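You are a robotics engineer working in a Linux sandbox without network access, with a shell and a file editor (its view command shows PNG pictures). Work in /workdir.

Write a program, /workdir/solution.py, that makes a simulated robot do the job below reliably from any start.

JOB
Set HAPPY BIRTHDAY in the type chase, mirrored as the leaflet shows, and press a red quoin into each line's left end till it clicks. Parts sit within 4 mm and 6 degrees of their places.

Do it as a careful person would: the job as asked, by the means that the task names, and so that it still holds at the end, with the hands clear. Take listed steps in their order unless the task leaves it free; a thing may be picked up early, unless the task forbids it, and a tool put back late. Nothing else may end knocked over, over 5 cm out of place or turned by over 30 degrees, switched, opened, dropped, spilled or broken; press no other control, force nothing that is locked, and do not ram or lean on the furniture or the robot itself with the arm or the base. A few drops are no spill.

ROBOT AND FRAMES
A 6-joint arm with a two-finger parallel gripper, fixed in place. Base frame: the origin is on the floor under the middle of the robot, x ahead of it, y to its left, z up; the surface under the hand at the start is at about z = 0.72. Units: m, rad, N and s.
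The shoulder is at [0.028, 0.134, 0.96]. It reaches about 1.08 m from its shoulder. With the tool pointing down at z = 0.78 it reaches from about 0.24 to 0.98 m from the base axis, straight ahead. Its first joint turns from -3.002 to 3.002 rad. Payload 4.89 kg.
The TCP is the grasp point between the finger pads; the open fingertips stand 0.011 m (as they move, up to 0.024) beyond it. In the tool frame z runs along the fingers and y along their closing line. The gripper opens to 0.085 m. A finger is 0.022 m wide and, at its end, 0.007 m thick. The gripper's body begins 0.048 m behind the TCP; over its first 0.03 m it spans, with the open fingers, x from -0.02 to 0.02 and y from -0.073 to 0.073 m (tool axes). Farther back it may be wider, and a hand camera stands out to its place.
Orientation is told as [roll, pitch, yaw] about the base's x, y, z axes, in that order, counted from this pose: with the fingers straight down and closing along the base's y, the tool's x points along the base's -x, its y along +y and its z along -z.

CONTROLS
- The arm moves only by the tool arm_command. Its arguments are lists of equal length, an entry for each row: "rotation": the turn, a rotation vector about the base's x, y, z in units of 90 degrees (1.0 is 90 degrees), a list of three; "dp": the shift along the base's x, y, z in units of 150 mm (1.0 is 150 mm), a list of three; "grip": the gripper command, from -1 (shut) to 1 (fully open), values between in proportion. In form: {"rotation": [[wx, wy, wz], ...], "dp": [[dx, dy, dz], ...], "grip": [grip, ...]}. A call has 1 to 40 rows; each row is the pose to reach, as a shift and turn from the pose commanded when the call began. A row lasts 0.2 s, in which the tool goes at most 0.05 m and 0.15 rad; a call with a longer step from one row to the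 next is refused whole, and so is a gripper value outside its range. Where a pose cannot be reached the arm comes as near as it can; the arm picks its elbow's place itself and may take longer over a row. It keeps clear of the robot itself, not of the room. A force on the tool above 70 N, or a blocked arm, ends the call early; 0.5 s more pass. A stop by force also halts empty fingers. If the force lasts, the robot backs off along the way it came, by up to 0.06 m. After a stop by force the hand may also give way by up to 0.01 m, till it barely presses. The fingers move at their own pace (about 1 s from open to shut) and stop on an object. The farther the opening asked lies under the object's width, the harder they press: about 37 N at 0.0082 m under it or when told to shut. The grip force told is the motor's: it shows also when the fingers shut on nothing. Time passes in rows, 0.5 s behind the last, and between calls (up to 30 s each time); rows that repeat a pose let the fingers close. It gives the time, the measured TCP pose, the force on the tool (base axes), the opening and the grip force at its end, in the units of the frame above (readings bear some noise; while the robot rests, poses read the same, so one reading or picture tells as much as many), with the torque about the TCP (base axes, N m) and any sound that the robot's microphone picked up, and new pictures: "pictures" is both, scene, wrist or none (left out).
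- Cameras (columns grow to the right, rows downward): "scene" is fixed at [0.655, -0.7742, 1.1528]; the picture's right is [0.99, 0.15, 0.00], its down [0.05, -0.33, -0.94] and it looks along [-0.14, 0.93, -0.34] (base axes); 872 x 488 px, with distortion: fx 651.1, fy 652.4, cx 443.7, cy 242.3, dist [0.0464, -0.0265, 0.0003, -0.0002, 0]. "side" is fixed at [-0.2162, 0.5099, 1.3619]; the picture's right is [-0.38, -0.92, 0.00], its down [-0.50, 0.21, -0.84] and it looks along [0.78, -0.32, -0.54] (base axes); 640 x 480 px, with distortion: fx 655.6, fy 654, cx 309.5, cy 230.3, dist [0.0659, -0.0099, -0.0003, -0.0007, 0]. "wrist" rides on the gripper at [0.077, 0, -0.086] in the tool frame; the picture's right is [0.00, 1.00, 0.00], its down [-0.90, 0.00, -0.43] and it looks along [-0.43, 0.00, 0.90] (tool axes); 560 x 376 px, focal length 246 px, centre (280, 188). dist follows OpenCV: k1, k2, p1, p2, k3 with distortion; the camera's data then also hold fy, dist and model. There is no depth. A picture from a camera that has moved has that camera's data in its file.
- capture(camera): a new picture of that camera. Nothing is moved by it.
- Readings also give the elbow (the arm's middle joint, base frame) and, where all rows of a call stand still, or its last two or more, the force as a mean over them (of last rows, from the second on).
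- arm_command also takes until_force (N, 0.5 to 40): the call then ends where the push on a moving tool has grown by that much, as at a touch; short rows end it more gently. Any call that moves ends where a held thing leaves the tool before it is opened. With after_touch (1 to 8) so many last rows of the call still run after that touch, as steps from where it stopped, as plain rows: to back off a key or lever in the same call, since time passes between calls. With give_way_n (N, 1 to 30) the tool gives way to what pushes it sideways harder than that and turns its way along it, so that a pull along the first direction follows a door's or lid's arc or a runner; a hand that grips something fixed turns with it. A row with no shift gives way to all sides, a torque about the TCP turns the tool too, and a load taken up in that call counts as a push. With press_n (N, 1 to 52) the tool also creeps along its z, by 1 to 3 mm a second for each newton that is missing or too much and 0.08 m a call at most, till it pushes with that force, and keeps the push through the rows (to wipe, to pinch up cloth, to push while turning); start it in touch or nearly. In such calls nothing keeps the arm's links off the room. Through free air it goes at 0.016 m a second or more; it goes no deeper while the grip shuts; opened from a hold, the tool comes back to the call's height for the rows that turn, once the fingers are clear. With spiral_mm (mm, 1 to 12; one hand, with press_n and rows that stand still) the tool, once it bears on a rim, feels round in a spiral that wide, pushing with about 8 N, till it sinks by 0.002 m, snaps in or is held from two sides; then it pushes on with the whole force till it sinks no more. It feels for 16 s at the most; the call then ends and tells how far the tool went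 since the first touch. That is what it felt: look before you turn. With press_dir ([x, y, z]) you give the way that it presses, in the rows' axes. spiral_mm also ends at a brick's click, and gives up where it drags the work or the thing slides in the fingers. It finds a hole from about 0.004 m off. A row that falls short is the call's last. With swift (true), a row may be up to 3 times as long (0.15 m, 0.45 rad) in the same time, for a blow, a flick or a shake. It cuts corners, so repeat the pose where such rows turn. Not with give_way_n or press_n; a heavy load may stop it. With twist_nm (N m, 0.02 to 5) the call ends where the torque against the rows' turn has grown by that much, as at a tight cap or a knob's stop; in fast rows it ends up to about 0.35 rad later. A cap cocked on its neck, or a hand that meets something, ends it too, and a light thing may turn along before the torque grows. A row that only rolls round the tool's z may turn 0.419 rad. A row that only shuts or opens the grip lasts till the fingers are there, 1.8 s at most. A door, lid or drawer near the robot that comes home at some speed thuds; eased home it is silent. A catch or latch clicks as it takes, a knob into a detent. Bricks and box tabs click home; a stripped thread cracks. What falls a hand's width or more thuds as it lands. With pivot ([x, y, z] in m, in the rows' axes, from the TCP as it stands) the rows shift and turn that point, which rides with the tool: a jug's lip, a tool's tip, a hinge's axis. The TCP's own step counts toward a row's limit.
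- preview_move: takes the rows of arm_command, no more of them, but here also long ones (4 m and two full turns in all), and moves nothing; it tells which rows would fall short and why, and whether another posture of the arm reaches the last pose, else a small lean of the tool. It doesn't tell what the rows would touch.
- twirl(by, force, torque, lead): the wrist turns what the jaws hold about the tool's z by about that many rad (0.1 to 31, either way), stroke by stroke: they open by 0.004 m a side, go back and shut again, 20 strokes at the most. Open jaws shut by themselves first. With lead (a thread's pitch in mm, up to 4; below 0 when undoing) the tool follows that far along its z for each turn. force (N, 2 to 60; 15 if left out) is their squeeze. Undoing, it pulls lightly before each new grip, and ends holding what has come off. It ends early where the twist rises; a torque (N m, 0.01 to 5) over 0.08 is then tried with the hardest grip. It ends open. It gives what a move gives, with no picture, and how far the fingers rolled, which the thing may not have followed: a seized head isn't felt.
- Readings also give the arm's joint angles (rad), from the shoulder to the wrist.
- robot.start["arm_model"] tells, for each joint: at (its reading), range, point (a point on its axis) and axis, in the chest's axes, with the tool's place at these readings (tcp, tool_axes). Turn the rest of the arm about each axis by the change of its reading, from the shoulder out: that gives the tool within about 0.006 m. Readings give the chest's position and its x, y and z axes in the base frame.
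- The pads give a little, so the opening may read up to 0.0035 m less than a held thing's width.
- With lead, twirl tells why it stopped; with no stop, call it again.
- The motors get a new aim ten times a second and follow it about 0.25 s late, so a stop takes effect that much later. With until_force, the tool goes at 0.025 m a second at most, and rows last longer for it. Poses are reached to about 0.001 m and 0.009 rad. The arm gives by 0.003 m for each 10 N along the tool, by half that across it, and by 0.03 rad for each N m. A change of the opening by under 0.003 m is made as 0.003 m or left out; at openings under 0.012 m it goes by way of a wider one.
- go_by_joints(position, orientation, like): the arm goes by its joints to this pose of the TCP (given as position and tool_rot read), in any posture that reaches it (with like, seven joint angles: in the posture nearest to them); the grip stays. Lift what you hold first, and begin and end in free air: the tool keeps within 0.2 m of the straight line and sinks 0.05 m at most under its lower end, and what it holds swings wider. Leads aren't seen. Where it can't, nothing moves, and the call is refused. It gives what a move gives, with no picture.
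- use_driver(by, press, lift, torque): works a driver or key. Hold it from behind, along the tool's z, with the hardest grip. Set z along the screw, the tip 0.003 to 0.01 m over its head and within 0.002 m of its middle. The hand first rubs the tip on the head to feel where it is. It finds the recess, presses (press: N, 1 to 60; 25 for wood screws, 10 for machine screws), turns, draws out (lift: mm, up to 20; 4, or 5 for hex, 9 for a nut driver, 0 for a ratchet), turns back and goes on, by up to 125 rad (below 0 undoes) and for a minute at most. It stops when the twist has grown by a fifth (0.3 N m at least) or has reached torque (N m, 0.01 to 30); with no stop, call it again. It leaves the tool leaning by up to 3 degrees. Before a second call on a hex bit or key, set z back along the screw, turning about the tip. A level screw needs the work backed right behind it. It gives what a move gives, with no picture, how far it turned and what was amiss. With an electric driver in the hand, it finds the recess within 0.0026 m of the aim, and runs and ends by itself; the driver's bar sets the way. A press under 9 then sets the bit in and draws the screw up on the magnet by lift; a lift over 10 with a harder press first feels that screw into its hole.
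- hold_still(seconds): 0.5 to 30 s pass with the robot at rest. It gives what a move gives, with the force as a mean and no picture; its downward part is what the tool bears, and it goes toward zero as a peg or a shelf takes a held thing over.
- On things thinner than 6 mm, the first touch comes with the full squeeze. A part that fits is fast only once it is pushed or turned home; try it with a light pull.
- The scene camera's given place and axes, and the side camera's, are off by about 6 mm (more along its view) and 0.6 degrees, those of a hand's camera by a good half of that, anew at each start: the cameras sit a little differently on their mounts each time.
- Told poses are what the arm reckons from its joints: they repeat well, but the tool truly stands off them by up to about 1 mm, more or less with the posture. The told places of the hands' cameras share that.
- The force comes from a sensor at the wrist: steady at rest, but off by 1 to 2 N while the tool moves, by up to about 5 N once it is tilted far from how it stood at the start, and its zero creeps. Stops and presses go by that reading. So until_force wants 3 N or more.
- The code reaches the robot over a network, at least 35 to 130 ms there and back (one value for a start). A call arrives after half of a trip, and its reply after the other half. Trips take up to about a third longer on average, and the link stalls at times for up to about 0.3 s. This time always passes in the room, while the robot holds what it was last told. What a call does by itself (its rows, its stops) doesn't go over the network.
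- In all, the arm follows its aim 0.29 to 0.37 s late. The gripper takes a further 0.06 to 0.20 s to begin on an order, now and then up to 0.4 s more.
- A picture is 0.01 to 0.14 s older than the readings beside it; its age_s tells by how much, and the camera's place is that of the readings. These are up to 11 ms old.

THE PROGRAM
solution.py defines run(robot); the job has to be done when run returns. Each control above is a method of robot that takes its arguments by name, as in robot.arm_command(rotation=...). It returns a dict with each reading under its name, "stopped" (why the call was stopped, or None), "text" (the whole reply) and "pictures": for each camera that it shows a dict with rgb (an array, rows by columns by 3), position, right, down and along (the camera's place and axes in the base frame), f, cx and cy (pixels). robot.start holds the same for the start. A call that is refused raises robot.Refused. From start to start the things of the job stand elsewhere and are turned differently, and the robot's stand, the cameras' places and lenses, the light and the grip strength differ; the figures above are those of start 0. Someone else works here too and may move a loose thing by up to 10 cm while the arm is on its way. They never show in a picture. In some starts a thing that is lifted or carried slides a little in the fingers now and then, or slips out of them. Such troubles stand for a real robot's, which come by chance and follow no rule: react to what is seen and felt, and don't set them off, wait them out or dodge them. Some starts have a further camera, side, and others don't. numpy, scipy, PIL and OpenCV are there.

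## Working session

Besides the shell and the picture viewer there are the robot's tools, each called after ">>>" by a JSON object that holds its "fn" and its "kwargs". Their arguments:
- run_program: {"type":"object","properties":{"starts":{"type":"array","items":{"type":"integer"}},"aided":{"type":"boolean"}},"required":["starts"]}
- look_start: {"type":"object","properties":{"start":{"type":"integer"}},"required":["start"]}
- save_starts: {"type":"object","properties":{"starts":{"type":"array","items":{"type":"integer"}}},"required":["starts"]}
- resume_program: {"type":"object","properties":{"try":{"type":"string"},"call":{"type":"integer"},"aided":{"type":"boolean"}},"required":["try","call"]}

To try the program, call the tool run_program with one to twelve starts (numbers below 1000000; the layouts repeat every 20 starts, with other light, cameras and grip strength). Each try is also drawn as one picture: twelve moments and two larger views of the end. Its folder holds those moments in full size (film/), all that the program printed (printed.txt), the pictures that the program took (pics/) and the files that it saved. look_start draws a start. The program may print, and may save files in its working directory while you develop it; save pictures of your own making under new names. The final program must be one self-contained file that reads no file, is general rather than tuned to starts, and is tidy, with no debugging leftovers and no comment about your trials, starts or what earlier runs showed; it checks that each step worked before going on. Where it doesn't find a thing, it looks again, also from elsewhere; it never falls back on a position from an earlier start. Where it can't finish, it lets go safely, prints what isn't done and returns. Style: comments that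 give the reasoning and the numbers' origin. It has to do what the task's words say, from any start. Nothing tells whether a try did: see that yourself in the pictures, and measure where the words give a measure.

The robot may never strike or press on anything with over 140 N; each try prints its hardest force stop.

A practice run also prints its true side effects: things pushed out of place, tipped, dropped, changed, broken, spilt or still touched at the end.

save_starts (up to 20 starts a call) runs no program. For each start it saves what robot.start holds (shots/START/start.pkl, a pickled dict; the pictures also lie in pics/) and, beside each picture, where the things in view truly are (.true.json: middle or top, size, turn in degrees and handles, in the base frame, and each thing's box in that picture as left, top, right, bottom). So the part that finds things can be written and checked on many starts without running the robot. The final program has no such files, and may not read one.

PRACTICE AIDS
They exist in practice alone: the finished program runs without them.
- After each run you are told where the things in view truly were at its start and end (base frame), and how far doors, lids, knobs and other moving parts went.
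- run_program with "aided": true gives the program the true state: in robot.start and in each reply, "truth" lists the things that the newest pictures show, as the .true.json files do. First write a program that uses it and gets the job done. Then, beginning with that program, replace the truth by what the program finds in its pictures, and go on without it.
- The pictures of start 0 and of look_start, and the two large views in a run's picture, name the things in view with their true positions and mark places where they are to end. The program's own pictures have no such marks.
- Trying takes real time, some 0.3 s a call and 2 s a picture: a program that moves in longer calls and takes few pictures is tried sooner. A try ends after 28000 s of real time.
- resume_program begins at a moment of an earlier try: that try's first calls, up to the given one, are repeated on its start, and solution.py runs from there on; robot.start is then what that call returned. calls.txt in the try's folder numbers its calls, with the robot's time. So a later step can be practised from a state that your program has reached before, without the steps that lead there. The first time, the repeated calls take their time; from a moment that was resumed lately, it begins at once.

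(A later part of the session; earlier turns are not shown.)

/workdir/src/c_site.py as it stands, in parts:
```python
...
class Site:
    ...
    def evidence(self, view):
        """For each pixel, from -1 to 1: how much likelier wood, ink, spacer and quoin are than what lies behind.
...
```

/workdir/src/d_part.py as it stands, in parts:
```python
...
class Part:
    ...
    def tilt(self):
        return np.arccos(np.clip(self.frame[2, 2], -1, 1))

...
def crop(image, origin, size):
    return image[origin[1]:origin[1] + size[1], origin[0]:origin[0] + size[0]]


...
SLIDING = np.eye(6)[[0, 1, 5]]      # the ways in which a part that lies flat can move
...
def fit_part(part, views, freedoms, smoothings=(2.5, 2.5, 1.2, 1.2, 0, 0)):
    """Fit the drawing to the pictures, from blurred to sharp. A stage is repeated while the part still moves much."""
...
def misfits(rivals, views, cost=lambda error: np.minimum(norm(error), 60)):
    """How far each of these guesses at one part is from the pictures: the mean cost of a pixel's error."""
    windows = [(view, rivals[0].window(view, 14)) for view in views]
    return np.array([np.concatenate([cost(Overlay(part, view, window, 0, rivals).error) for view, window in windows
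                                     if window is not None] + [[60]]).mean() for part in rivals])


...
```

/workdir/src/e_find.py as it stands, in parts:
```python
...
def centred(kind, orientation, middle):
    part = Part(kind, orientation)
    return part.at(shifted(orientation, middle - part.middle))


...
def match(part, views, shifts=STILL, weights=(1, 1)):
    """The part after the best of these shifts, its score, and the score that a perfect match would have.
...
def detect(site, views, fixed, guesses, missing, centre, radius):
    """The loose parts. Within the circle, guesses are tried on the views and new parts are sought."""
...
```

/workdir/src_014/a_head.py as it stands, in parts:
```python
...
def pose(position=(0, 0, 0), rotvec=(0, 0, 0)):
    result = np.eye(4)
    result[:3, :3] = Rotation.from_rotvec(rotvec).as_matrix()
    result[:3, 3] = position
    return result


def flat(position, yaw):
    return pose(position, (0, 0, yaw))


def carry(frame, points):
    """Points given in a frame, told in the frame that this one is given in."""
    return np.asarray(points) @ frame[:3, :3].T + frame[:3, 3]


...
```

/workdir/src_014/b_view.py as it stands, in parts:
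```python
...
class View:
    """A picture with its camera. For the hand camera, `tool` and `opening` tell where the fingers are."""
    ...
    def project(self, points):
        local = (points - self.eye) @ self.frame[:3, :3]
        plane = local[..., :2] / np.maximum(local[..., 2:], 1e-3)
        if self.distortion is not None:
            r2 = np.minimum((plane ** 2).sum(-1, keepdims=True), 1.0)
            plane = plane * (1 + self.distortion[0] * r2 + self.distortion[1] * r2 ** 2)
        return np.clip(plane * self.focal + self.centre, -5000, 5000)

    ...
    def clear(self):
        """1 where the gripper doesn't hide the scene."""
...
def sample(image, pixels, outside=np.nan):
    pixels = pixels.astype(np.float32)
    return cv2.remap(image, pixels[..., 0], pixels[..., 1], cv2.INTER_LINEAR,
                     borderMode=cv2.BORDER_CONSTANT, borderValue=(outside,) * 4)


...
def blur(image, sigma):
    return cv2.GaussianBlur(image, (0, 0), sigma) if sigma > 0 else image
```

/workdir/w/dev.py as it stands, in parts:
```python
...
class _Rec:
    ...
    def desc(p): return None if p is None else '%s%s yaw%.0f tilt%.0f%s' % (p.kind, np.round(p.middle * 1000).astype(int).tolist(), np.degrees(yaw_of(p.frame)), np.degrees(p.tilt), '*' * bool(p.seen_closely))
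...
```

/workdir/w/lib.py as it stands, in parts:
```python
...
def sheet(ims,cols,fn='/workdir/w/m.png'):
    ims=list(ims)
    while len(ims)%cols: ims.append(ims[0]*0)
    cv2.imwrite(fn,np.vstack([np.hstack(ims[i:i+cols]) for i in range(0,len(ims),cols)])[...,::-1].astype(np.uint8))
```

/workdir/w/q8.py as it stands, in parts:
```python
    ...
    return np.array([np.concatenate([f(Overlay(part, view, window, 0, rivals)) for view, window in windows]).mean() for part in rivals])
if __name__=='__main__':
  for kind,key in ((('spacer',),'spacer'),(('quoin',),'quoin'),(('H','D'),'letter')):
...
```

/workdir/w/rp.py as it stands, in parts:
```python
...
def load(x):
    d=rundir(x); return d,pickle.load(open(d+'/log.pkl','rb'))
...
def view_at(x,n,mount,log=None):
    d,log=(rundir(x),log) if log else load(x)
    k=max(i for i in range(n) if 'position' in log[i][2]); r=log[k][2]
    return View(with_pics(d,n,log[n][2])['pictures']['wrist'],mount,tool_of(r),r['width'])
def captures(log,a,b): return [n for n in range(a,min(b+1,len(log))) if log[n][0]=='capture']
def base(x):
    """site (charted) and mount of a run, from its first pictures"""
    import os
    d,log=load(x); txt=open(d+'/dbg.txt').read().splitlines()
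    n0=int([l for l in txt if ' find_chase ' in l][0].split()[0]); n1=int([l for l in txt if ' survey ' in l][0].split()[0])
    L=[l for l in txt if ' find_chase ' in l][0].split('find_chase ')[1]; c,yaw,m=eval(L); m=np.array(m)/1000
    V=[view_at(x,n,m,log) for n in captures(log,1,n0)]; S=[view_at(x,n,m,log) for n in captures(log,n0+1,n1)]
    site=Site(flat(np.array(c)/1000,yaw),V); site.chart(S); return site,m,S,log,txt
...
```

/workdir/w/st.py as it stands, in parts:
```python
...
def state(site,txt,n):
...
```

```bash
cd /workdir/w && awk '$1>=1440' ../runs/016_start309/dbg.txt | grep "^[0-9]" | cut -c1-170; cat > q1.py <<'E'
from st import *
x='016_start309'; site,m,S,log,txt=base(x)
C=captures(log,1594,1800); print(C)
ims=[]
for n in C:
    v=view_at(x,n,m,log); e=site.evidence(v)[...,3]; e=blur(e,3); j,i=np.unravel_index(e.argmax(),e.shape); o=np.clip(np.array([i,j])-60,0,v.size-120)
    im=cv2.resize(crop(v.rgb,o,(120,120)),None,fx=1.7,fy=1.7,interpolation=cv2.INTER_CUBIC).clip(0,255).astype(np.uint8); cv2.putText(im,str(n),(2,14),0,0.5,(0,255,0),2); ims.append(im)
sheet(ims,8)
E
python q1.py
```

```text
1442 1669s inspect (3, 3)
1448 1676s inspect (3, 3)
1448 1676s look_again ('Y[280, 440, 742] yaw179 tilt90', 'Y[280, 440, 742] yaw-96 tilt90*')
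1448 1676s PRINT Y: moving it to a free spot first
1455 1688s pick (True, 'Y[280, 440, 742] yaw-96 tilt90*', [12.4, 0.0, 28.0], 36.0)
1462 1699s put_down Y[243, 525, 739] yaw27 tilt0
1468 1703s inspect (3, 3)
1468 1703s look_again ('Y[243, 525, 739] yaw27 tilt0', 'Y[243, 525, 739] yaw27 tilt0*')
1475 1712s pick (True, 'Y[243, 525, 739] yaw27 tilt0', [0.0, 0.0, 35.1], 36.0)
1480 1717s track_chase ([432.0, 509.2], np.float64(-0.14), -0.8, np.float64(0.3))
1483 1723s seat ([-77.4, -30.8], [-76.6, -30.6, -9.5])
1484 1725s slide [-74.4, -30.4, -9.6]
1487 1727s track_chase ([432.2, 509.1], np.float64(-0.14), '', np.float64(0.0))
1487 1727s leave ('Y', [-1.5, -0.0], np.float64(-0.4))
1493 1732s inspect (2, 2)
1493 1732s look_again ('quoin[617, 614, 739] yaw-0 tilt0*', 'quoin[617, 614, 739] yaw-0 tilt0*')
1500 1741s pick (True, 'quoin[617, 614, 739] yaw-0 tilt0', [-2.5, 0.0, 35.1], 36.0)
1505 1746s track_chase ([431.6, 509.2], np.float64(-0.18), -0.8, np.float64(0.4))
1508 1751s seat ([-99.7, 30.8], [-99.0, 31.3, -5.7])
1509 1753s slide [-100.5, 31.0, -5.5]
1512 1755s track_chase ([431.8, 509.0], np.float64(-0.17), '', np.float64(0.0))
1512 1755s leave ('quoin', [-0.1, -0.1], np.float64(-0.4))
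1516 1764s set_quoin ('snap', -87.9)
1522 1768s inspect (1, 1)
1522 1768s look_again ('quoin[180, 615, 739] yaw180 tilt0*', 'quoin[180, 615, 739] yaw180 tilt0*')
1529 1776s pick (True, 'quoin[180, 615, 739] yaw-0 tilt0', [-2.5, 0.0, 35.1], 36.0)
1533 1783s PRINT quoin: the part slipped out of the fingers
1546 1795s inspect (1, 1)
1552 1801s inspect (1, 1)
1552 1801s look_again ('quoin[250, 550, 739] yaw-3 tilt0', 'quoin[250, 550, 739] yaw-3 tilt0*')
1559 1810s pick (True, 'quoin[250, 550, 739] yaw-3 tilt0', [-2.5, 0.0, 35.1], 36.0)
1563 1815s PRINT quoin: the part slipped out of the fingers
1576 1826s inspect (1, 1)
1582 1832s inspect (1, 1)
1582 1832s look_again ('quoin[272, 532, 739] yaw164 tilt0', 'quoin[272, 531, 739] yaw163 tilt0*')
1589 1847s pick (True, 'quoin[272, 531, 739] yaw-17 tilt0', [-2.5, 0.0, 35.1], 36.0)
1593 1853s PRINT quoin: the part slipped out of the fingers
1606 1865s inspect (1, 1)
1612 1870s inspect (1, 1)
1612 1870s look_again ('quoin[278, 508, 739] yaw171 tilt0', 'quoin[278, 508, 739] yaw-8 tilt180*')
1612 1870s PRINT quoin: moving it to a free spot first
1620 1888s pick (True, 'quoin[278, 508, 739] yaw-8 tilt180*', [14.1, 0.0, -8.5], 36.0)
1627 1899s put_down quoin[243, 588, 739] yaw-142 tilt90
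1633 1905s inspect (1, 1)
1633 1905s look_again ('quoin[243, 588, 739] yaw-142 tilt90', 'quoin[244, 587, 739] yaw171 tilt0*')
1640 1915s pick (True, 'quoin[244, 587, 739] yaw-9 tilt0', [-2.5, 0.0, 35.1], 36.0)
1645 1919s track_chase ([432.5, 509.1], np.float64(-0.17), 0.8, np.float64(0.4))
1666 1949s PRINT quoin: the part doesn't go into the channel
1673 1959s put_down quoin[243, 483, 739] yaw0 tilt0
1679 1962s inspect (1, 1)
1679 1962s look_again ('quoin[243, 483, 739] yaw0 tilt0', 'quoin[243, 483, 739] yaw-0 tilt0*')
1686 1971s pick (True, 'quoin[243, 483, 739] yaw-0 tilt0', [-2.5, 0.0, 35.1], 36.0)
1691 1975s track_chase ([431.7, 509.2], np.float64(-0.2), 0.5, np.float64(0.3))
1712 2005s PRINT quoin: the part doesn't go into the channel
1719 2015s put_down quoin[243, 483, 739] yaw-0 tilt0
1725 2018s inspect (1, 1)
1725 2018s look_again ('quoin[243, 483, 739] yaw-0 tilt0', 'quoin[243, 483, 739] yaw-0 tilt0*')
1732 2027s pick (True, 'quoin[243, 483, 739] yaw-0 tilt0', [-2.5, 0.0, 35.1], 36.0)
1737 2031s track_chase ([432.2, 509.3], np.float64(-0.18), 1.1, np.float64(0.1))
1752 2054s seat ([-100.4, -30.8], [-100.1, -30.4, -8.5])
1753 2056s slide [-100.3, -30.4, -8.6]
1756 2058s track_chase ([431.9, 509.3], np.float64(-0.17), '', np.float64(0.0))
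1756 2058s PRINT quoin: the part doesn't lie in its place
1769 2070s inspect (0, 1)
1879 2153s inspect (0, 1)
1887 2177s inspect (0, 1)
1897 2200s inspect (0, 1)
1903 2205s inspect (0, 1)
1909 2219s inspect (0, 1)
1909 2219s survey (0, [])
1954 2257s Traceback (most recent call last):
1954 2257s PRINT Not done: dev budget. Still to be set: quoin.
1954 2257s Traceback (most recent call last):
1954 2257s real 5401 cpu 554
[1597, 1600, 1603, 1606, 1609, 1612, 1630, 1633, 1645, 1676, 1679, 1691, 1722, 1725, 1737, 1756, 1760, 1763, 1766, 1769, 1772, 1775, 1778, 1781, 1784, 1787, 1790, 1793, 1796, 1799]
```

View /workdir/w/m.png

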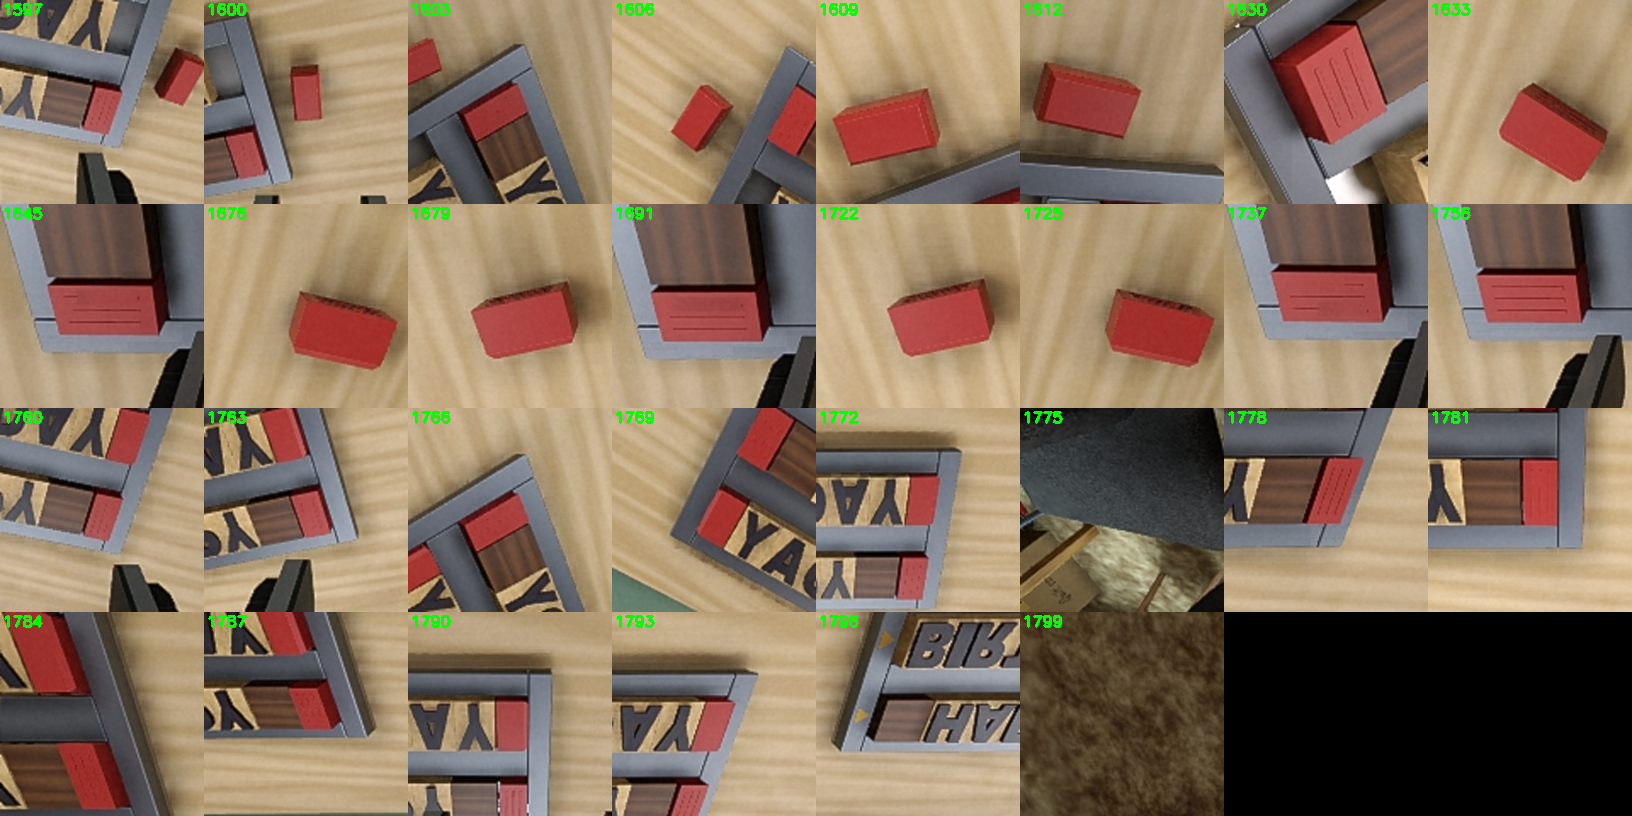

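```bash
cd /workdir/w && cat > q2.py <<'E'
from st import *
out=[]
for x in sys.argv[2:]:
    site,m,S,log,txt=base(x)
    for l in txt:
        if ' look_again ' not in l: continue
        g,r=eval(l.split('look_again ')[1]); b=int(l.split()[0])
        if not r or not r.startswith('quoin'): continue
        X,Y,Z,yaw,t=map(float,re.match(r'\w+\[(.*), (.*), (.*)\] yaw(\S+) tilt(\d+)',r).groups())
        V=[view_at(x,c,m,log) for c in captures(log,b-40,b)[-2:]]
        if t>3 and t<177: 
            fixed,missing=state(site,txt,b); P=detect(site,V,fixed,[],['quoin'],np.array([X,Y,Z])/1000,0.02)
            if not P: continue
            p=P[0]
        else: p=fit_part(centred('quoin',flat((0,0,0),np.radians(yaw)),np.array([X,Y,Z])/1000),V,SLIDING)
        for v in V: v.evidence=None; v._clear=None
        out.append((x,b,t,p.frame,[v.__dict__ for v in V]))
        for v in out[-1][4]: v['rgb']=v['rgb'].astype(np.uint8)
pickle.dump(out,open(sys.argv[1],'wb'))
E
export OMP_NUM_THREADS=1 OPENBLAS_NUM_THREADS=1; python q2.py qa.pkl $(ls ../runs | grep "^01[35]_") & python q2.py qb.pkl $(ls ../runs | grep "^01[46]_"); wait
cat > q3.py <<'E'
from st import *
D=pickle.load(open('qa.pkl','rb'))+pickle.load(open('qb.pkl','rb'))
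def views(d):
    V=[]
    for s in d[4]:
        v=View.__new__(View); v.__dict__.update(s); v.rgb=v.rgb.astype(np.float32); V.append(v)
    return V
def top(p,v):
    q=min((centred('quoin',p.frame@pose(rotvec=(0,t,0)),p.middle) for t in np.arange(4)*np.pi/2),key=lambda g:g.tilt)
    g=np.stack(np.broadcast_arrays(np.arange(-12,12,0.4)[None]/1000,np.arange(-20,20,0.4)[:,None]/1000,0.02),-1)
    return sample(v.rgb,v.project(carry(q.frame,g)),0)
if __name__=='__main__':
    ims=[]
    for d in D:
        im=np.hstack([top(Part('quoin',d[3]),v) for v in views(d)]); im=np.vstack([np.zeros((12,120,3)),im]).astype(np.uint8)
        cv2.putText(im,'%s %d t%d'%(d[0][-3:],d[1],d[2]),(1,10),0,0.38,(0,255,0),1); ims.append(im)
    print(len(ims)); sheet(ims,14)
E
python q3.py
```

```text
126
```

View /workdir/w/m.png

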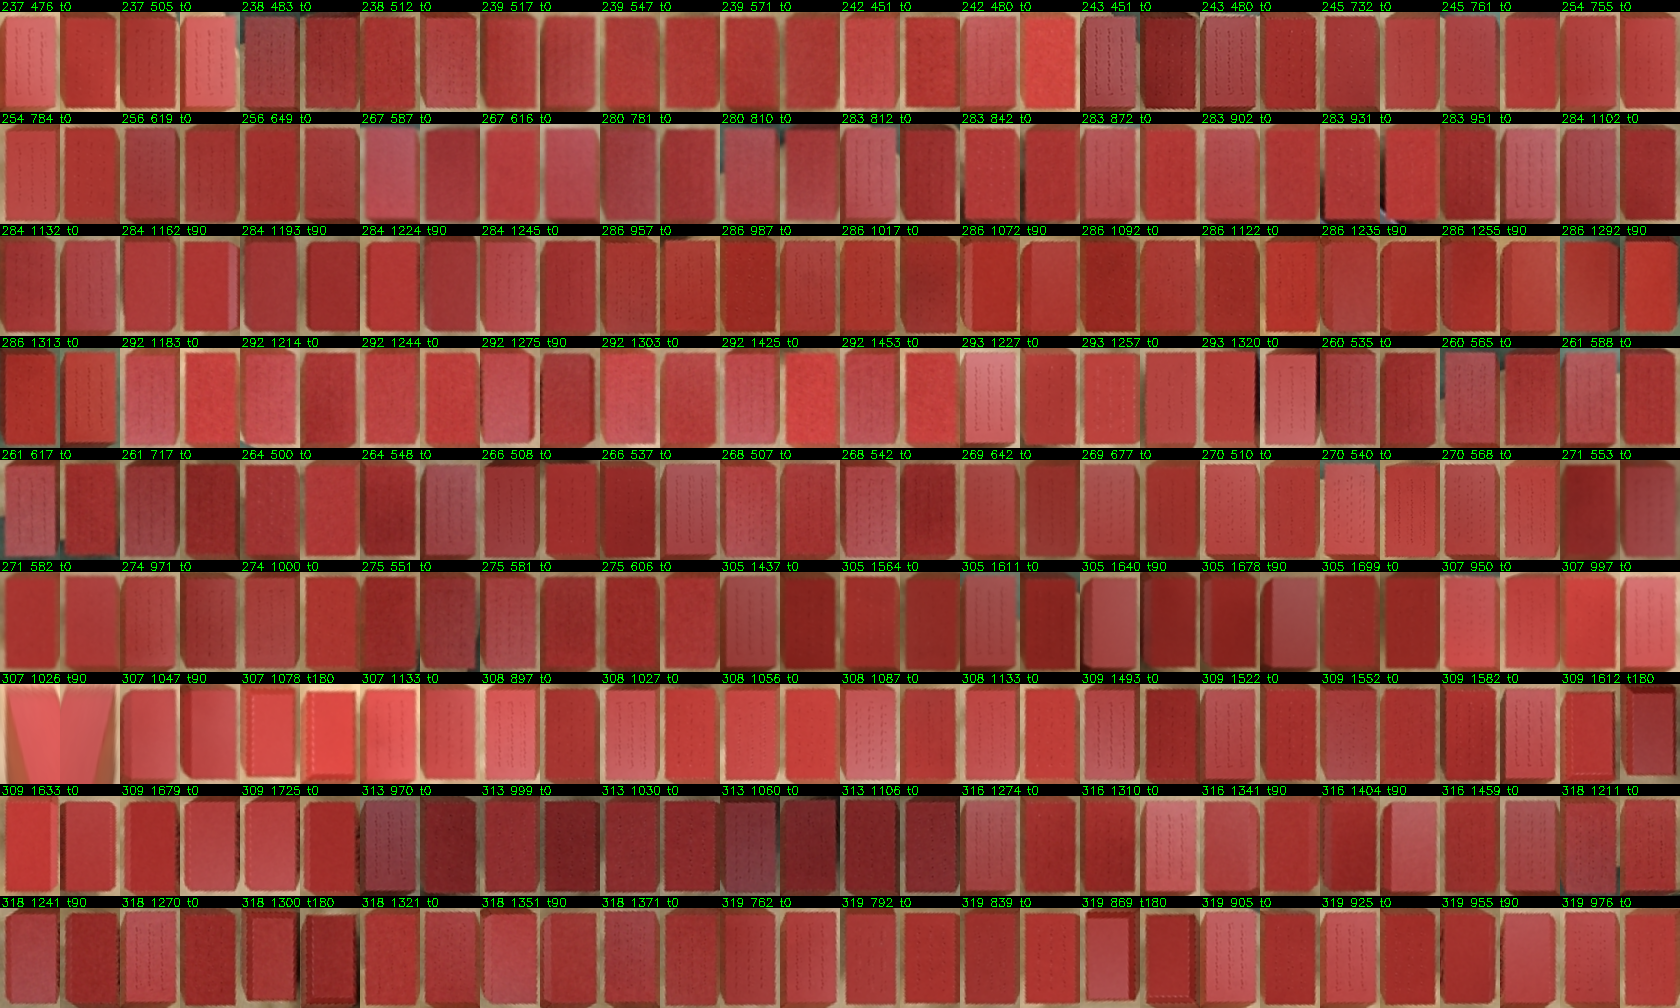

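```bash
cd /workdir/w && cat > q4.py <<'E'
from q3 import *
R=[]
for d in D:
    if d[:2]==('016_start307',1026): continue
    V=views(d); part=Part('quoin',d[3])
    poses=sorted((centred('quoin',part.frame@pose(rotvec=(0,t,0)),part.middle) for t in np.arange(4)*np.pi/2),key=lambda g:g.tilt)
    poses=[fit_part(g,V,SLIDING,(1.2,0,0)) for g in poses]
    c1=misfits(poses,V,lambda e:(e**2).sum(1)+9*(e[:,0]-e[:,1])**2)
    c2=misfits(poses,V); c3=misfits(poses,V,lambda e:np.abs(e[:,0]-e[:,1])); c4=misfits(poses,V,lambda e:(e[:,0]-e[:,1])**2)
    up=d[2]<3 and not (d[0]=='016_start309' and d[1]>1620)
    R.append((d[0],d[1],up,[c[1:].min()/c[0] for c in (c1,c2,c3,c4)],c1))
pickle.dump(R,open('q4.pkl','wb'))
U=np.array([r[3] for r in R if r[2]]); print('upright',len(U)); print(np.percentile(U,[0,2,5,10,50],axis=0))
for r in sorted((r for r in R if r[2]),key=lambda r:r[3][0])[:6]: print(r[0],r[1],np.round(r[3],2),r[4].round())
print('others')
for r in R:
    if not r[2]: print(r[0],r[1],np.round(r[3],2),r[4].round())
E
python q4.py
```

```text
upright 102
[[1.205 0.966 1.085 1.274]
 [1.252 0.992 1.105 1.332]
 [1.348 1.019 1.116 1.449]
 [1.385 1.03  1.149 1.512]
 [1.561 1.057 1.217 1.766]]
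013_start239 517 [1.21 0.97 1.09 1.27] [355. 499. 427. 947.]
014_start269 677 [1.25 1.04 1.1  1.27] [379. 474. 524. 838.]
015_start293 1320 [1.25 0.99 1.18 1.57] [ 837. 1152. 1048. 1823.]
016_start316 1310 [1.27 1.03 1.11 1.33] [450. 571. 570. 722.]
015_start292 1303 [1.31 1.04 1.11 1.34] [386. 506. 511. 878.]
014_start266 537 [1.35 1.04 1.15 1.45] [376. 569. 506. 957.]
others
015_start284 1162 [0.61 0.64 0.75 0.75] [ 921. 1347.  566. 1456.]
015_start284 1193 [0.77 0.92 0.98 0.81] [489. 377. 590. 846.]
015_start284 1224 [0.7  0.92 0.89 0.68] [558. 390. 678. 828.]
015_start286 1072 [0.59 0.76 0.73 0.61] [620. 366. 742. 850.]
015_start286 1235 [0.75 0.9  0.86 0.71] [485. 363. 660. 904.]
015_start286 1255 [0.61 0.85 0.77 0.49] [499. 304. 592. 680.]
015_start286 1292 [0.83 0.85 0.85 0.85] [1041. 1825.  864. 2488.]
015_start292 1275 [0.64 0.84 0.89 0.67] [765. 783. 488. 843.]
016_start305 1640 [0.44 0.68 0.7  0.46] [438. 190. 475. 527.]
016_start305 1678 [0.46 0.66 0.73 0.52] [562. 259. 569. 583.]
016_start307 1047 [0.5  0.76 0.79 0.53] [466. 233. 534. 716.]
016_start307 1078 [0.19 0.65 0.42 0.14] [1260. 1142. 1243.  235.]
016_start309 1612 [0.14 0.65 0.31 0.06] [1514. 1376. 1365.  205.]
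016_start309 1633 [0.8  0.92 0.95 0.83] [ 668.  833.  533. 1154.]
016_start309 1679 [0.86 0.96 0.96 0.9 ] [588. 503. 669. 973.]
016_start309 1725 [0.86 0.96 0.95 0.89] [629. 542. 684. 932.]
016_start316 1341 [0.7  0.84 0.87 0.73] [407. 586. 286. 788.]
016_start316 1404 [0.57 0.8  0.77 0.55] [689. 395. 725. 617.]
016_start318 1241 [0.85 0.95 1.   0.9 ] [542. 461. 613. 984.]
016_start318 1300 [0.28 0.7  0.5  0.2 ] [927. 775. 894. 262.]
016_start318 1351 [0.77 0.88 0.89 0.77] [ 569.  438.  723. 1077.]
016_start319 869 [0.3  0.64 0.51 0.21] [949. 922. 724. 281.]
016_start319 955 [0.79 0.96 0.91 0.74] [ 556.  670.  442. 1009.]
```

```bash
cd /workdir/w && cat > q5.py <<'E'
from st import *
import lib
mf=misfits; got=[]
def spy(rivals,views,*a):
    r=mf(rivals,views,*a)
    if a: got.append(r)
    return r
lib.misfits=spy
for x in sys.argv[1:]:
    site,m,S,log,txt=base(x)
    for l in txt:
        if ' look_again ' not in l: continue
        g,r=eval(l.split('look_again ')[1]); b=int(l.split()[0])
        if not r or not r.startswith(('quoin','spacer')): continue
        X,Y,Z,yaw,t=map(float,re.match(r'\w+\[(.*), (.*), (.*)\] yaw(\S+) tilt(\d+)',r).groups()); k=r.split('[')[0]
        V=[view_at(x,c,m,log) for c in captures(log,b-40,b)[-2:]]; fixed,missing=state(site,txt,b); got.clear()
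        G=[centred(k,flat((0,0,0),np.radians(yaw)),np.array([X,Y,Z])/1000)] if t<3 else []
        P=detect(site,V,fixed,G,missing,np.array([X,Y,Z])/1000,0.01)
        print(x,b,k,int(t),[desc(p) for p in P][:1],'RATIO',(got[0][1:].min()/got[0][0]).round(2) if got else None,flush=True)
E
export OMP_NUM_THREADS=1 OPENBLAS_NUM_THREADS=1; python q5.py $(ls ../runs | grep "^01[35]_") > q5a.txt & python q5.py $(ls ../runs | grep "^01[46]_") > q5b.txt; wait; for k in quoin spacer; do cat q5a.txt q5b.txt | grep " $k " | grep -v None | awk '$NF<1.25' | sort -t'O' -k2 -n| cut -c1-120;  cat q5a.txt q5b.txt | grep -c " $k "; done; cat q5a.txt q5b.txt | grep None | cut -c1-120
```

```text
016_start309 1612 quoin 180 ['quoin[278, 508, 739] y172 t180 up[0, 0, -1]'] RATIO 0.15
016_start307 1078 quoin 180 ['quoin[296, 623, 739] y-91 t180 up[0, 0, -1]'] RATIO 0.2
016_start318 1300 quoin 180 ['quoin[364, 600, 738] y-93 t180 up[0, 0, -1]'] RATIO 0.23
016_start319 869 quoin 180 ['quoin[305, 587, 739] y-11 t180 up[0, 0, -1]'] RATIO 0.3
016_start305 1640 quoin 90 ['quoin[392, 602, 740] y129 t90 up[-1, 0, 0]'] RATIO 0.43
016_start305 1678 quoin 90 ['quoin[362, 615, 740] y147 t90 up[-1, 0, 0]'] RATIO 0.46
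016_start307 1047 quoin 90 ['quoin[295, 617, 739] y90 t90 up[-1, 0, 0]'] RATIO 0.49
016_start316 1404 quoin 90 ['quoin[451, 278, 739] y114 t90 up[-1, 0, 0]'] RATIO 0.57
015_start286 1072 quoin 90 ['quoin[260, 664, 739] y168 t90 up[-1, 0, 0]'] RATIO 0.58
015_start284 1162 quoin 90 ['quoin[175, 625, 739] y-109 t90 up[1, 0, 0]'] RATIO 0.61
015_start286 1255 quoin 90 ['quoin[621, 561, 739] y-19 t90 up[-1, 0, 0]'] RATIO 0.61
015_start292 1275 quoin 90 ['quoin[245, 548, 739] y-160 t90 up[1, 0, 0]'] RATIO 0.63
016_start316 1341 quoin 90 ['quoin[511, 296, 739] y-64 t90 up[1, 0, 0]'] RATIO 0.7
015_start284 1224 quoin 90 ['quoin[242, 587, 739] y67 t90 up[-1, 0, 0]'] RATIO 0.72
015_start286 1235 quoin 90 ['quoin[557, 718, 739] y27 t90 up[-1, 0, 0]'] RATIO 0.75
016_start318 1351 quoin 90 ['quoin[297, 630, 738] y-1 t90 up[-1, 0, 0]'] RATIO 0.77
015_start284 1193 quoin 90 ['quoin[231, 617, 739] y70 t90 up[-1, 0, 0]'] RATIO 0.79
016_start319 955 quoin 90 ['quoin[272, 512, 739] y-11 t90 up[1, 0, 0]'] RATIO 0.81
015_start286 1292 quoin 90 ['quoin[537, 436, 730] y-20 t90 up[1, 0, 0]'] RATIO 0.84
016_start318 1241 quoin 90 ['quoin[332, 631, 738] y-3 t90 up[-1, 0, 0]'] RATIO 0.85
016_start309 1633 quoin 0 ['quoin[244, 587, 739] y171 t0 up[0, 0, 1]'] RATIO 0.94
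016_start309 1679 quoin 0 ['quoin[243, 483, 739] y-0 t0 up[0, 0, 1]'] RATIO 0.95
016_start309 1725 quoin 0 ['quoin[243, 483, 739] y-0 t0 up[0, 0, 1]'] RATIO 0.95
013_start239 517 quoin 0 ['quoin[152, 629, 738] y88 t0 up[0, 0, 1]'] RATIO 1.21
015_start293 1320 quoin 0 ['quoin[193, 713, 738] y2 t0 up[0, 0, 1]'] RATIO 1.24
126
015_start282 96 spacer 180 ['spacer[80, 630, 739] y-0 t180 up[0, 0, -1]'] RATIO 0.83
015_start293 729 spacer 180 ['spacer[163, 781, 738] y-126 t180 up[0, 0, -1]'] RATIO 0.83
016_start309 769 spacer 180 ['spacer[246, 482, 738] y-109 t180 up[0, 0, -1]'] RATIO 0.87
015_start292 169 spacer 0 ['spacer[562, 614, 738] y21 t0 up[0, 0, 1]'] RATIO 0.96
013_start242 214 spacer 0 ['spacer[81, 630, 738] y0 t0 up[0, 0, 1]'] RATIO 0.97
015_start280 456 spacer 0 ['spacer[513, 380, 739] y170 t0 up[0, 0, 1]'] RATIO 0.99
015_start282 266 spacer 0 ['spacer[211, 717, 739] y88 t0 up[0, 0, 1]'] RATIO 0.99
014_start271 307 spacer 0 ['spacer[392, 482, 738] y147 t0 up[0, 0, 1]'] RATIO 1.0
014_start268 122 spacer 0 ['spacer[343, 652, 738] y20 t0 up[0, 0, 1]'] RATIO 1.01
014_start266 247 spacer 0 ['spacer[180, 630, 739] y0 t0 up[0, 0, 1]'] RATIO 1.03
014_start274 332 spacer 0 ['spacer[76, 565, 738] y145 t0 up[0, 0, 1]'] RATIO 1.03
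016_start307 570 spacer 0 ['spacer[283, 571, 738] y9 t0 up[0, 0, 1]'] RATIO 1.03
016_start308 122 spacer 0 ['spacer[342, 652, 738] y20 t0 up[0, 0, 1]'] RATIO 1.04
013_start245 279 spacer 0 ['spacer[132, 530, 738] y-0 t0 up[0, 0, 1]'] RATIO 1.05
014_start268 279 spacer 0 ['spacer[182, 530, 738] y180 t0 up[0, 0, 1]'] RATIO 1.05
015_start283 411 spacer 0 ['spacer[519, 330, 739] y131 t0 up[0, 0, 1]'] RATIO 1.05
015_start281 544 spacer 0 ['spacer[243, 563, 738] y123 t0 up[0, 0, 1]'] RATIO 1.06
015_start287 379 spacer 0 ['spacer[332, 574, 739] y12 t0 up[0, 0, 1]'] RATIO 1.06
013_start239 62 spacer 0 ['spacer[582, 704, 738] y13 t0 up[0, 0, 1]'] RATIO 1.07
015_start280 148 spacer 0 ['spacer[630, 261, 739] y128 t0 up[0, 0, 1]'] RATIO 1.07
015_start287 349 spacer 0 ['spacer[333, 579, 739] y6 t0 up[0, 0, 1]'] RATIO 1.07
015_start287 410 spacer 0 ['spacer[335, 575, 739] y7 t0 up[0, 0, 1]'] RATIO 1.07
016_start308 592 spacer 0 ['spacer[181, 530, 738] y-0 t0 up[0, 0, 1]'] RATIO 1.07
014_start264 237 spacer 0 ['spacer[181, 630, 738] y-0 t0 up[0, 0, 1]'] RATIO 1.08
015_start282 472 spacer 0 ['spacer[101, 448, 730] y106 t0 up[0, 0, 1]'] RATIO 1.08
015_start282 66 spacer 0 ['spacer[168, 733, 739] y104 t0 up[0, 0, 1]'] RATIO 1.08
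016_start305 441 spacer 0 ['spacer[298, 596, 739] y177 t0 up[0, 0, 1]'] RATIO 1.08
016_start319 147 spacer 0 ['spacer[523, 683, 738] y8 t0 up[0, 0, 1]'] RATIO 1.08
013_start237 212 spacer 0 ['spacer[181, 580, 738] y180 t0 up[0, 0, 1]'] RATIO 1.09
014_start271 65 spacer 0 ['spacer[725, 239, 738] y50 t0 up[0, 0, 1]'] RATIO 1.09
015_start280 236 spacer 0 ['spacer[705, 186, 739] y140 t0 up[0, 0, 1]'] RATIO 1.09
015_start280 97 spacer 0 ['spacer[388, 391, 739] y157 t0 up[0, 0, 1]'] RATIO 1.1
015_start281 71 spacer 0 ['spacer[470, 719, 738] y1 t0 up[0, 0, 1]'] RATIO 1.1
015_start289 265 spacer 0 ['spacer[454, 629, 738] y1 t0 up[0, 0, 1]'] RATIO 1.1
014_start274 124 spacer 0 ['spacer[140, 584, 738] y-13 t0 up[0, 0, 1]'] RATIO 1.11
015_start286 141 spacer 0 ['spacer[181, 630, 738] y-0 t0 up[0, 0, 1]'] RATIO 1.11
016_start308 152 spacer 0 ['spacer[384, 626, 738] y20 t0 up[0, 0, 1]'] RATIO 1.11
015_start283 356 spacer 0 ['spacer[485, 424, 739] y129 t0 up[0, 0, 1]'] RATIO 1.12
015_start283 441 spacer 0 ['spacer[522, 323, 739] y131 t0 up[0, 0, 1]'] RATIO 1.12
015_start283 499 spacer 0 ['spacer[606, 286, 739] y131 t0 up[0, 0, 1]'] RATIO 1.12
015_start284 95 spacer 0 ['spacer[181, 630, 738] y0 t0 up[0, 0, 1]'] RATIO 1.12
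015_start292 535 spacer 0 ['spacer[164, 560, 738] y167 t0 up[0, 0, 1]'] RATIO 1.12
013_start254 248 spacer 0 ['spacer[77, 564, 739] y145 t0 up[0, 0, 1]'] RATIO 1.13
013_start254 91 spacer 0 ['spacer[141, 583, 739] y-13 t0 up[0, 0, 1]'] RATIO 1.13
014_start261 71 spacer 0 ['spacer[470, 719, 738] y2 t0 up[0, 0, 1]'] RATIO 1.13
016_start301 65 spacer 0 ['spacer[471, 719, 738] y2 t0 up[0, 0, 1]'] RATIO 1.13
016_start305 152 spacer 0 ['spacer[131, 530, 739] y-0 t0 up[0, 0, 1]'] RATIO 1.13
013_start237 62 spacer 0 ['spacer[495, 687, 738] y72 t0 up[0, 0, 1]'] RATIO 1.14
015_start283 479 spacer 0 ['spacer[535, 318, 739] y131 t0 up[0, 0, 1]'] RATIO 1.14
016_start301 95 spacer 0 ['spacer[472, 718, 738] y2 t0 up[0, 0, 1]'] RATIO 1.14
014_start260 299 spacer 0 ['spacer[630, 261, 738] y127 t0 up[0, 0, 1]'] RATIO 1.15
014_start264 65 spacer 0 ['spacer[231, 689, 738] y13 t0 up[0, 0, 1]'] RATIO 1.15
015_start284 556 spacer 0 ['spacer[222, 709, 738] y3 t0 up[0, 0, 1]'] RATIO 1.15
016_start309 122 spacer 0 ['spacer[274, 640, 738] y77 t0 up[0, 0, 1]'] RATIO 1.15
016_start309 739 spacer 0 ['spacer[180, 526, 738] y124 t0 up[0, 0, 1]'] RATIO 1.15
014_start269 122 spacer 0 ['spacer[274, 642, 738] y77 t0 up[0, 0, 1]'] RATIO 1.16
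015_start292 565 spacer 0 ['spacer[181, 558, 738] y169 t0 up[0, 0, 1]'] RATIO 1.16
016_start301 703 spacer 0 ['spacer[167, 657, 738] y121 t0 up[0, 0, 1]'] RATIO 1.16
015_start281 462 spacer 0 ['spacer[192, 655, 738] y123 t0 up[0, 0, 1]'] RATIO 1.17
016_start318 666 spacer 0 ['spacer[200, 527, 738] y-8 t0 up[0, 0, 1]'] RATIO 1.17
013_start243 223 spacer 0 ['spacer[485, 423, 739] y129 t0 up[0, 0, 1]'] RATIO 1.18
014_start260 97 spacer 0 ['spacer[388, 391, 738] y157 t0 up[0, 0, 1]'] RATIO 1.19
015_start283 65 spacer 0 ['spacer[630, 256, 739] y16 t0 up[0, 0, 1]'] RATIO 1.19
015_start287 319 spacer 0 ['spacer[283, 571, 739] y9 t0 up[0, 0, 1]'] RATIO 1.19
015_start289 126 spacer 0 ['spacer[274, 641, 738] y78 t0 up[0, 0, 1]'] RATIO 1.19
016_start302 151 spacer 0 ['spacer[215, 716, 738] y78 t0 up[0, 0, 1]'] RATIO 1.19
016_start305 122 spacer 0 ['spacer[244, 607, 739] y2 t0 up[0, 0, 1]'] RATIO 1.19
014_start260 122 spacer 0 ['spacer[645, -21, 738] y-45 t0 up[0, 0, 1]'] RATIO 1.2
015_start281 432 spacer 0 ['spacer[167, 657, 738] y121 t0 up[0, 0, 1]'] RATIO 1.2
015_start284 188 spacer 0 ['spacer[520, 517, 738] y-6 t0 up[0, 0, 1]'] RATIO 1.2
016_start307 120 spacer 0 ['spacer[482, 661, 738] y68 t0 up[0, 0, 1]'] RATIO 1.2
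013_start243 62 spacer 0 ['spacer[630, 255, 739] y16 t0 up[0, 0, 1]'] RATIO 1.21
016_start316 145 spacer 0 ['spacer[761, 137, 738] y66 t0 up[0, 0, 1]'] RATIO 1.21
016_start318 694 spacer 0 ['spacer[193, 441, 738] y-8 t0 up[0, 0, 1]'] RATIO 1.21
015_start281 492 spacer 0 ['spacer[195, 656, 738] y125 t0 up[0, 0, 1]'] RATIO 1.22
016_start316 65 spacer 0 ['spacer[710, 166, 738] y56 t0 up[0, 0, 1]'] RATIO 1.22
016_start319 65 spacer 0 ['spacer[584, 704, 738] y13 t0 up[0, 0, 1]'] RATIO 1.22
013_start245 97 spacer 0 ['spacer[244, 607, 738] y2 t0 up[0, 0, 1]'] RATIO 1.23
015_start281 523 spacer 0 ['spacer[201, 654, 738] y124 t0 up[0, 0, 1]'] RATIO 1.23
015_start289 472 spacer 0 ['spacer[331, 619, 738] y61 t0 up[0, 0, 1]'] RATIO 1.23
015_start284 65 spacer 0 ['spacer[231, 689, 738] y13 t0 up[0, 0, 1]'] RATIO 1.24
015_start292 122 spacer 0 ['spacer[571, 635, 738] y22 t0 up[0, 0, 1]'] RATIO 1.24
016_start305 491 spacer 0 ['spacer[358, 622, 739] y177 t0 up[0, 0, 1]'] RATIO 1.24
148
013_start239 240 spacer 15 ['spacer[222, 732, 735] y41 t15 up[0, 0, 1]'] RATIO None
013_start256 365 spacer 28 ['spacer[458, 496, 737] y36 t28 up[0, 0, 1]'] RATIO None
015_start280 178 spacer 0 [] RATIO None
015_start280 216 spacer 17 ['spacer[647, 118, 748] y140 t17 up[0, 0, 1]'] RATIO None
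015_start280 436 spacer 45 ['spacer[456, 328, 748] y125 t45 up[1, 0, 0]'] RATIO None
015_start282 116 spacer 90 ['spacer[100, 541, 746] y54 t90 up[1, 0, 0]'] RATIO None
015_start284 536 spacer 39 ['spacer[293, 673, 747] y3 t39 up[0, 0, 1]'] RATIO None
015_start286 94 spacer 29 ['spacer[384, 684, 749] y137 t29 up[0, 0, 1]'] RATIO None
015_start286 497 spacer 28 ['spacer[414, 691, 745] y4 t28 up[0, 0, 1]'] RATIO None
015_start289 156 spacer 23 ['spacer[73, 681, 735] y108 t23 up[0, 0, 1]'] RATIO None
015_start289 207 spacer 18 ['spacer[476, 546, 748] y0 t21 up[0, 0, 1]'] RATIO None
015_start289 245 spacer 19 ['spacer[465, 548, 750] y-179 t23 up[0, 0, 1]'] RATIO None
015_start293 677 spacer 0 ['spacer[255, 715, 753] y163 t0 up[0, 0, 1]'] RATIO None
015_start293 707 spacer 90 ['spacer[249, 762, 746] y146 t90 up[0, 1, 0]'] RATIO None
015_start293 749 spacer 90 ['spacer[143, 614, 745] y-90 t90 up[-1, 0, 0]'] RATIO None
014_start269 297 spacer 22 ['spacer[71, 682, 735] y108 t22 up[0, 0, 1]'] RATIO None
016_start307 1026 quoin 90 ['quoin[439, 654, 747] y1 t90 up[0, -1, 0]'] RATIO None
016_start309 688 spacer 22 ['spacer[72, 681, 735] y107 t22 up[0, 0, 1]'] RATIO None
016_start309 719 spacer 20 ['spacer[62, 679, 734] y124 t20 up[0, 0, 1]'] RATIO None
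016_start309 798 spacer 90 ['spacer[180, 526, 745] y-24 t90 up[-1, 0, 0]'] RATIO None
016_start316 771 spacer 28 ['spacer[458, 499, 737] y37 t28 up[0, 0, 1]'] RATIO None
016_start316 840 spacer 6 ['spacer[465, 471, 739] y23 t6 up[0, 0, 1]'] RATIO None
016_start318 611 spacer 90 ['spacer[173, 585, 745] y-91 t90 up[1, 0, 0]'] RATIO None
016_start319 458 spacer 16 ['spacer[223, 732, 736] y41 t16 up[0, 0, 1]'] RATIO None
```

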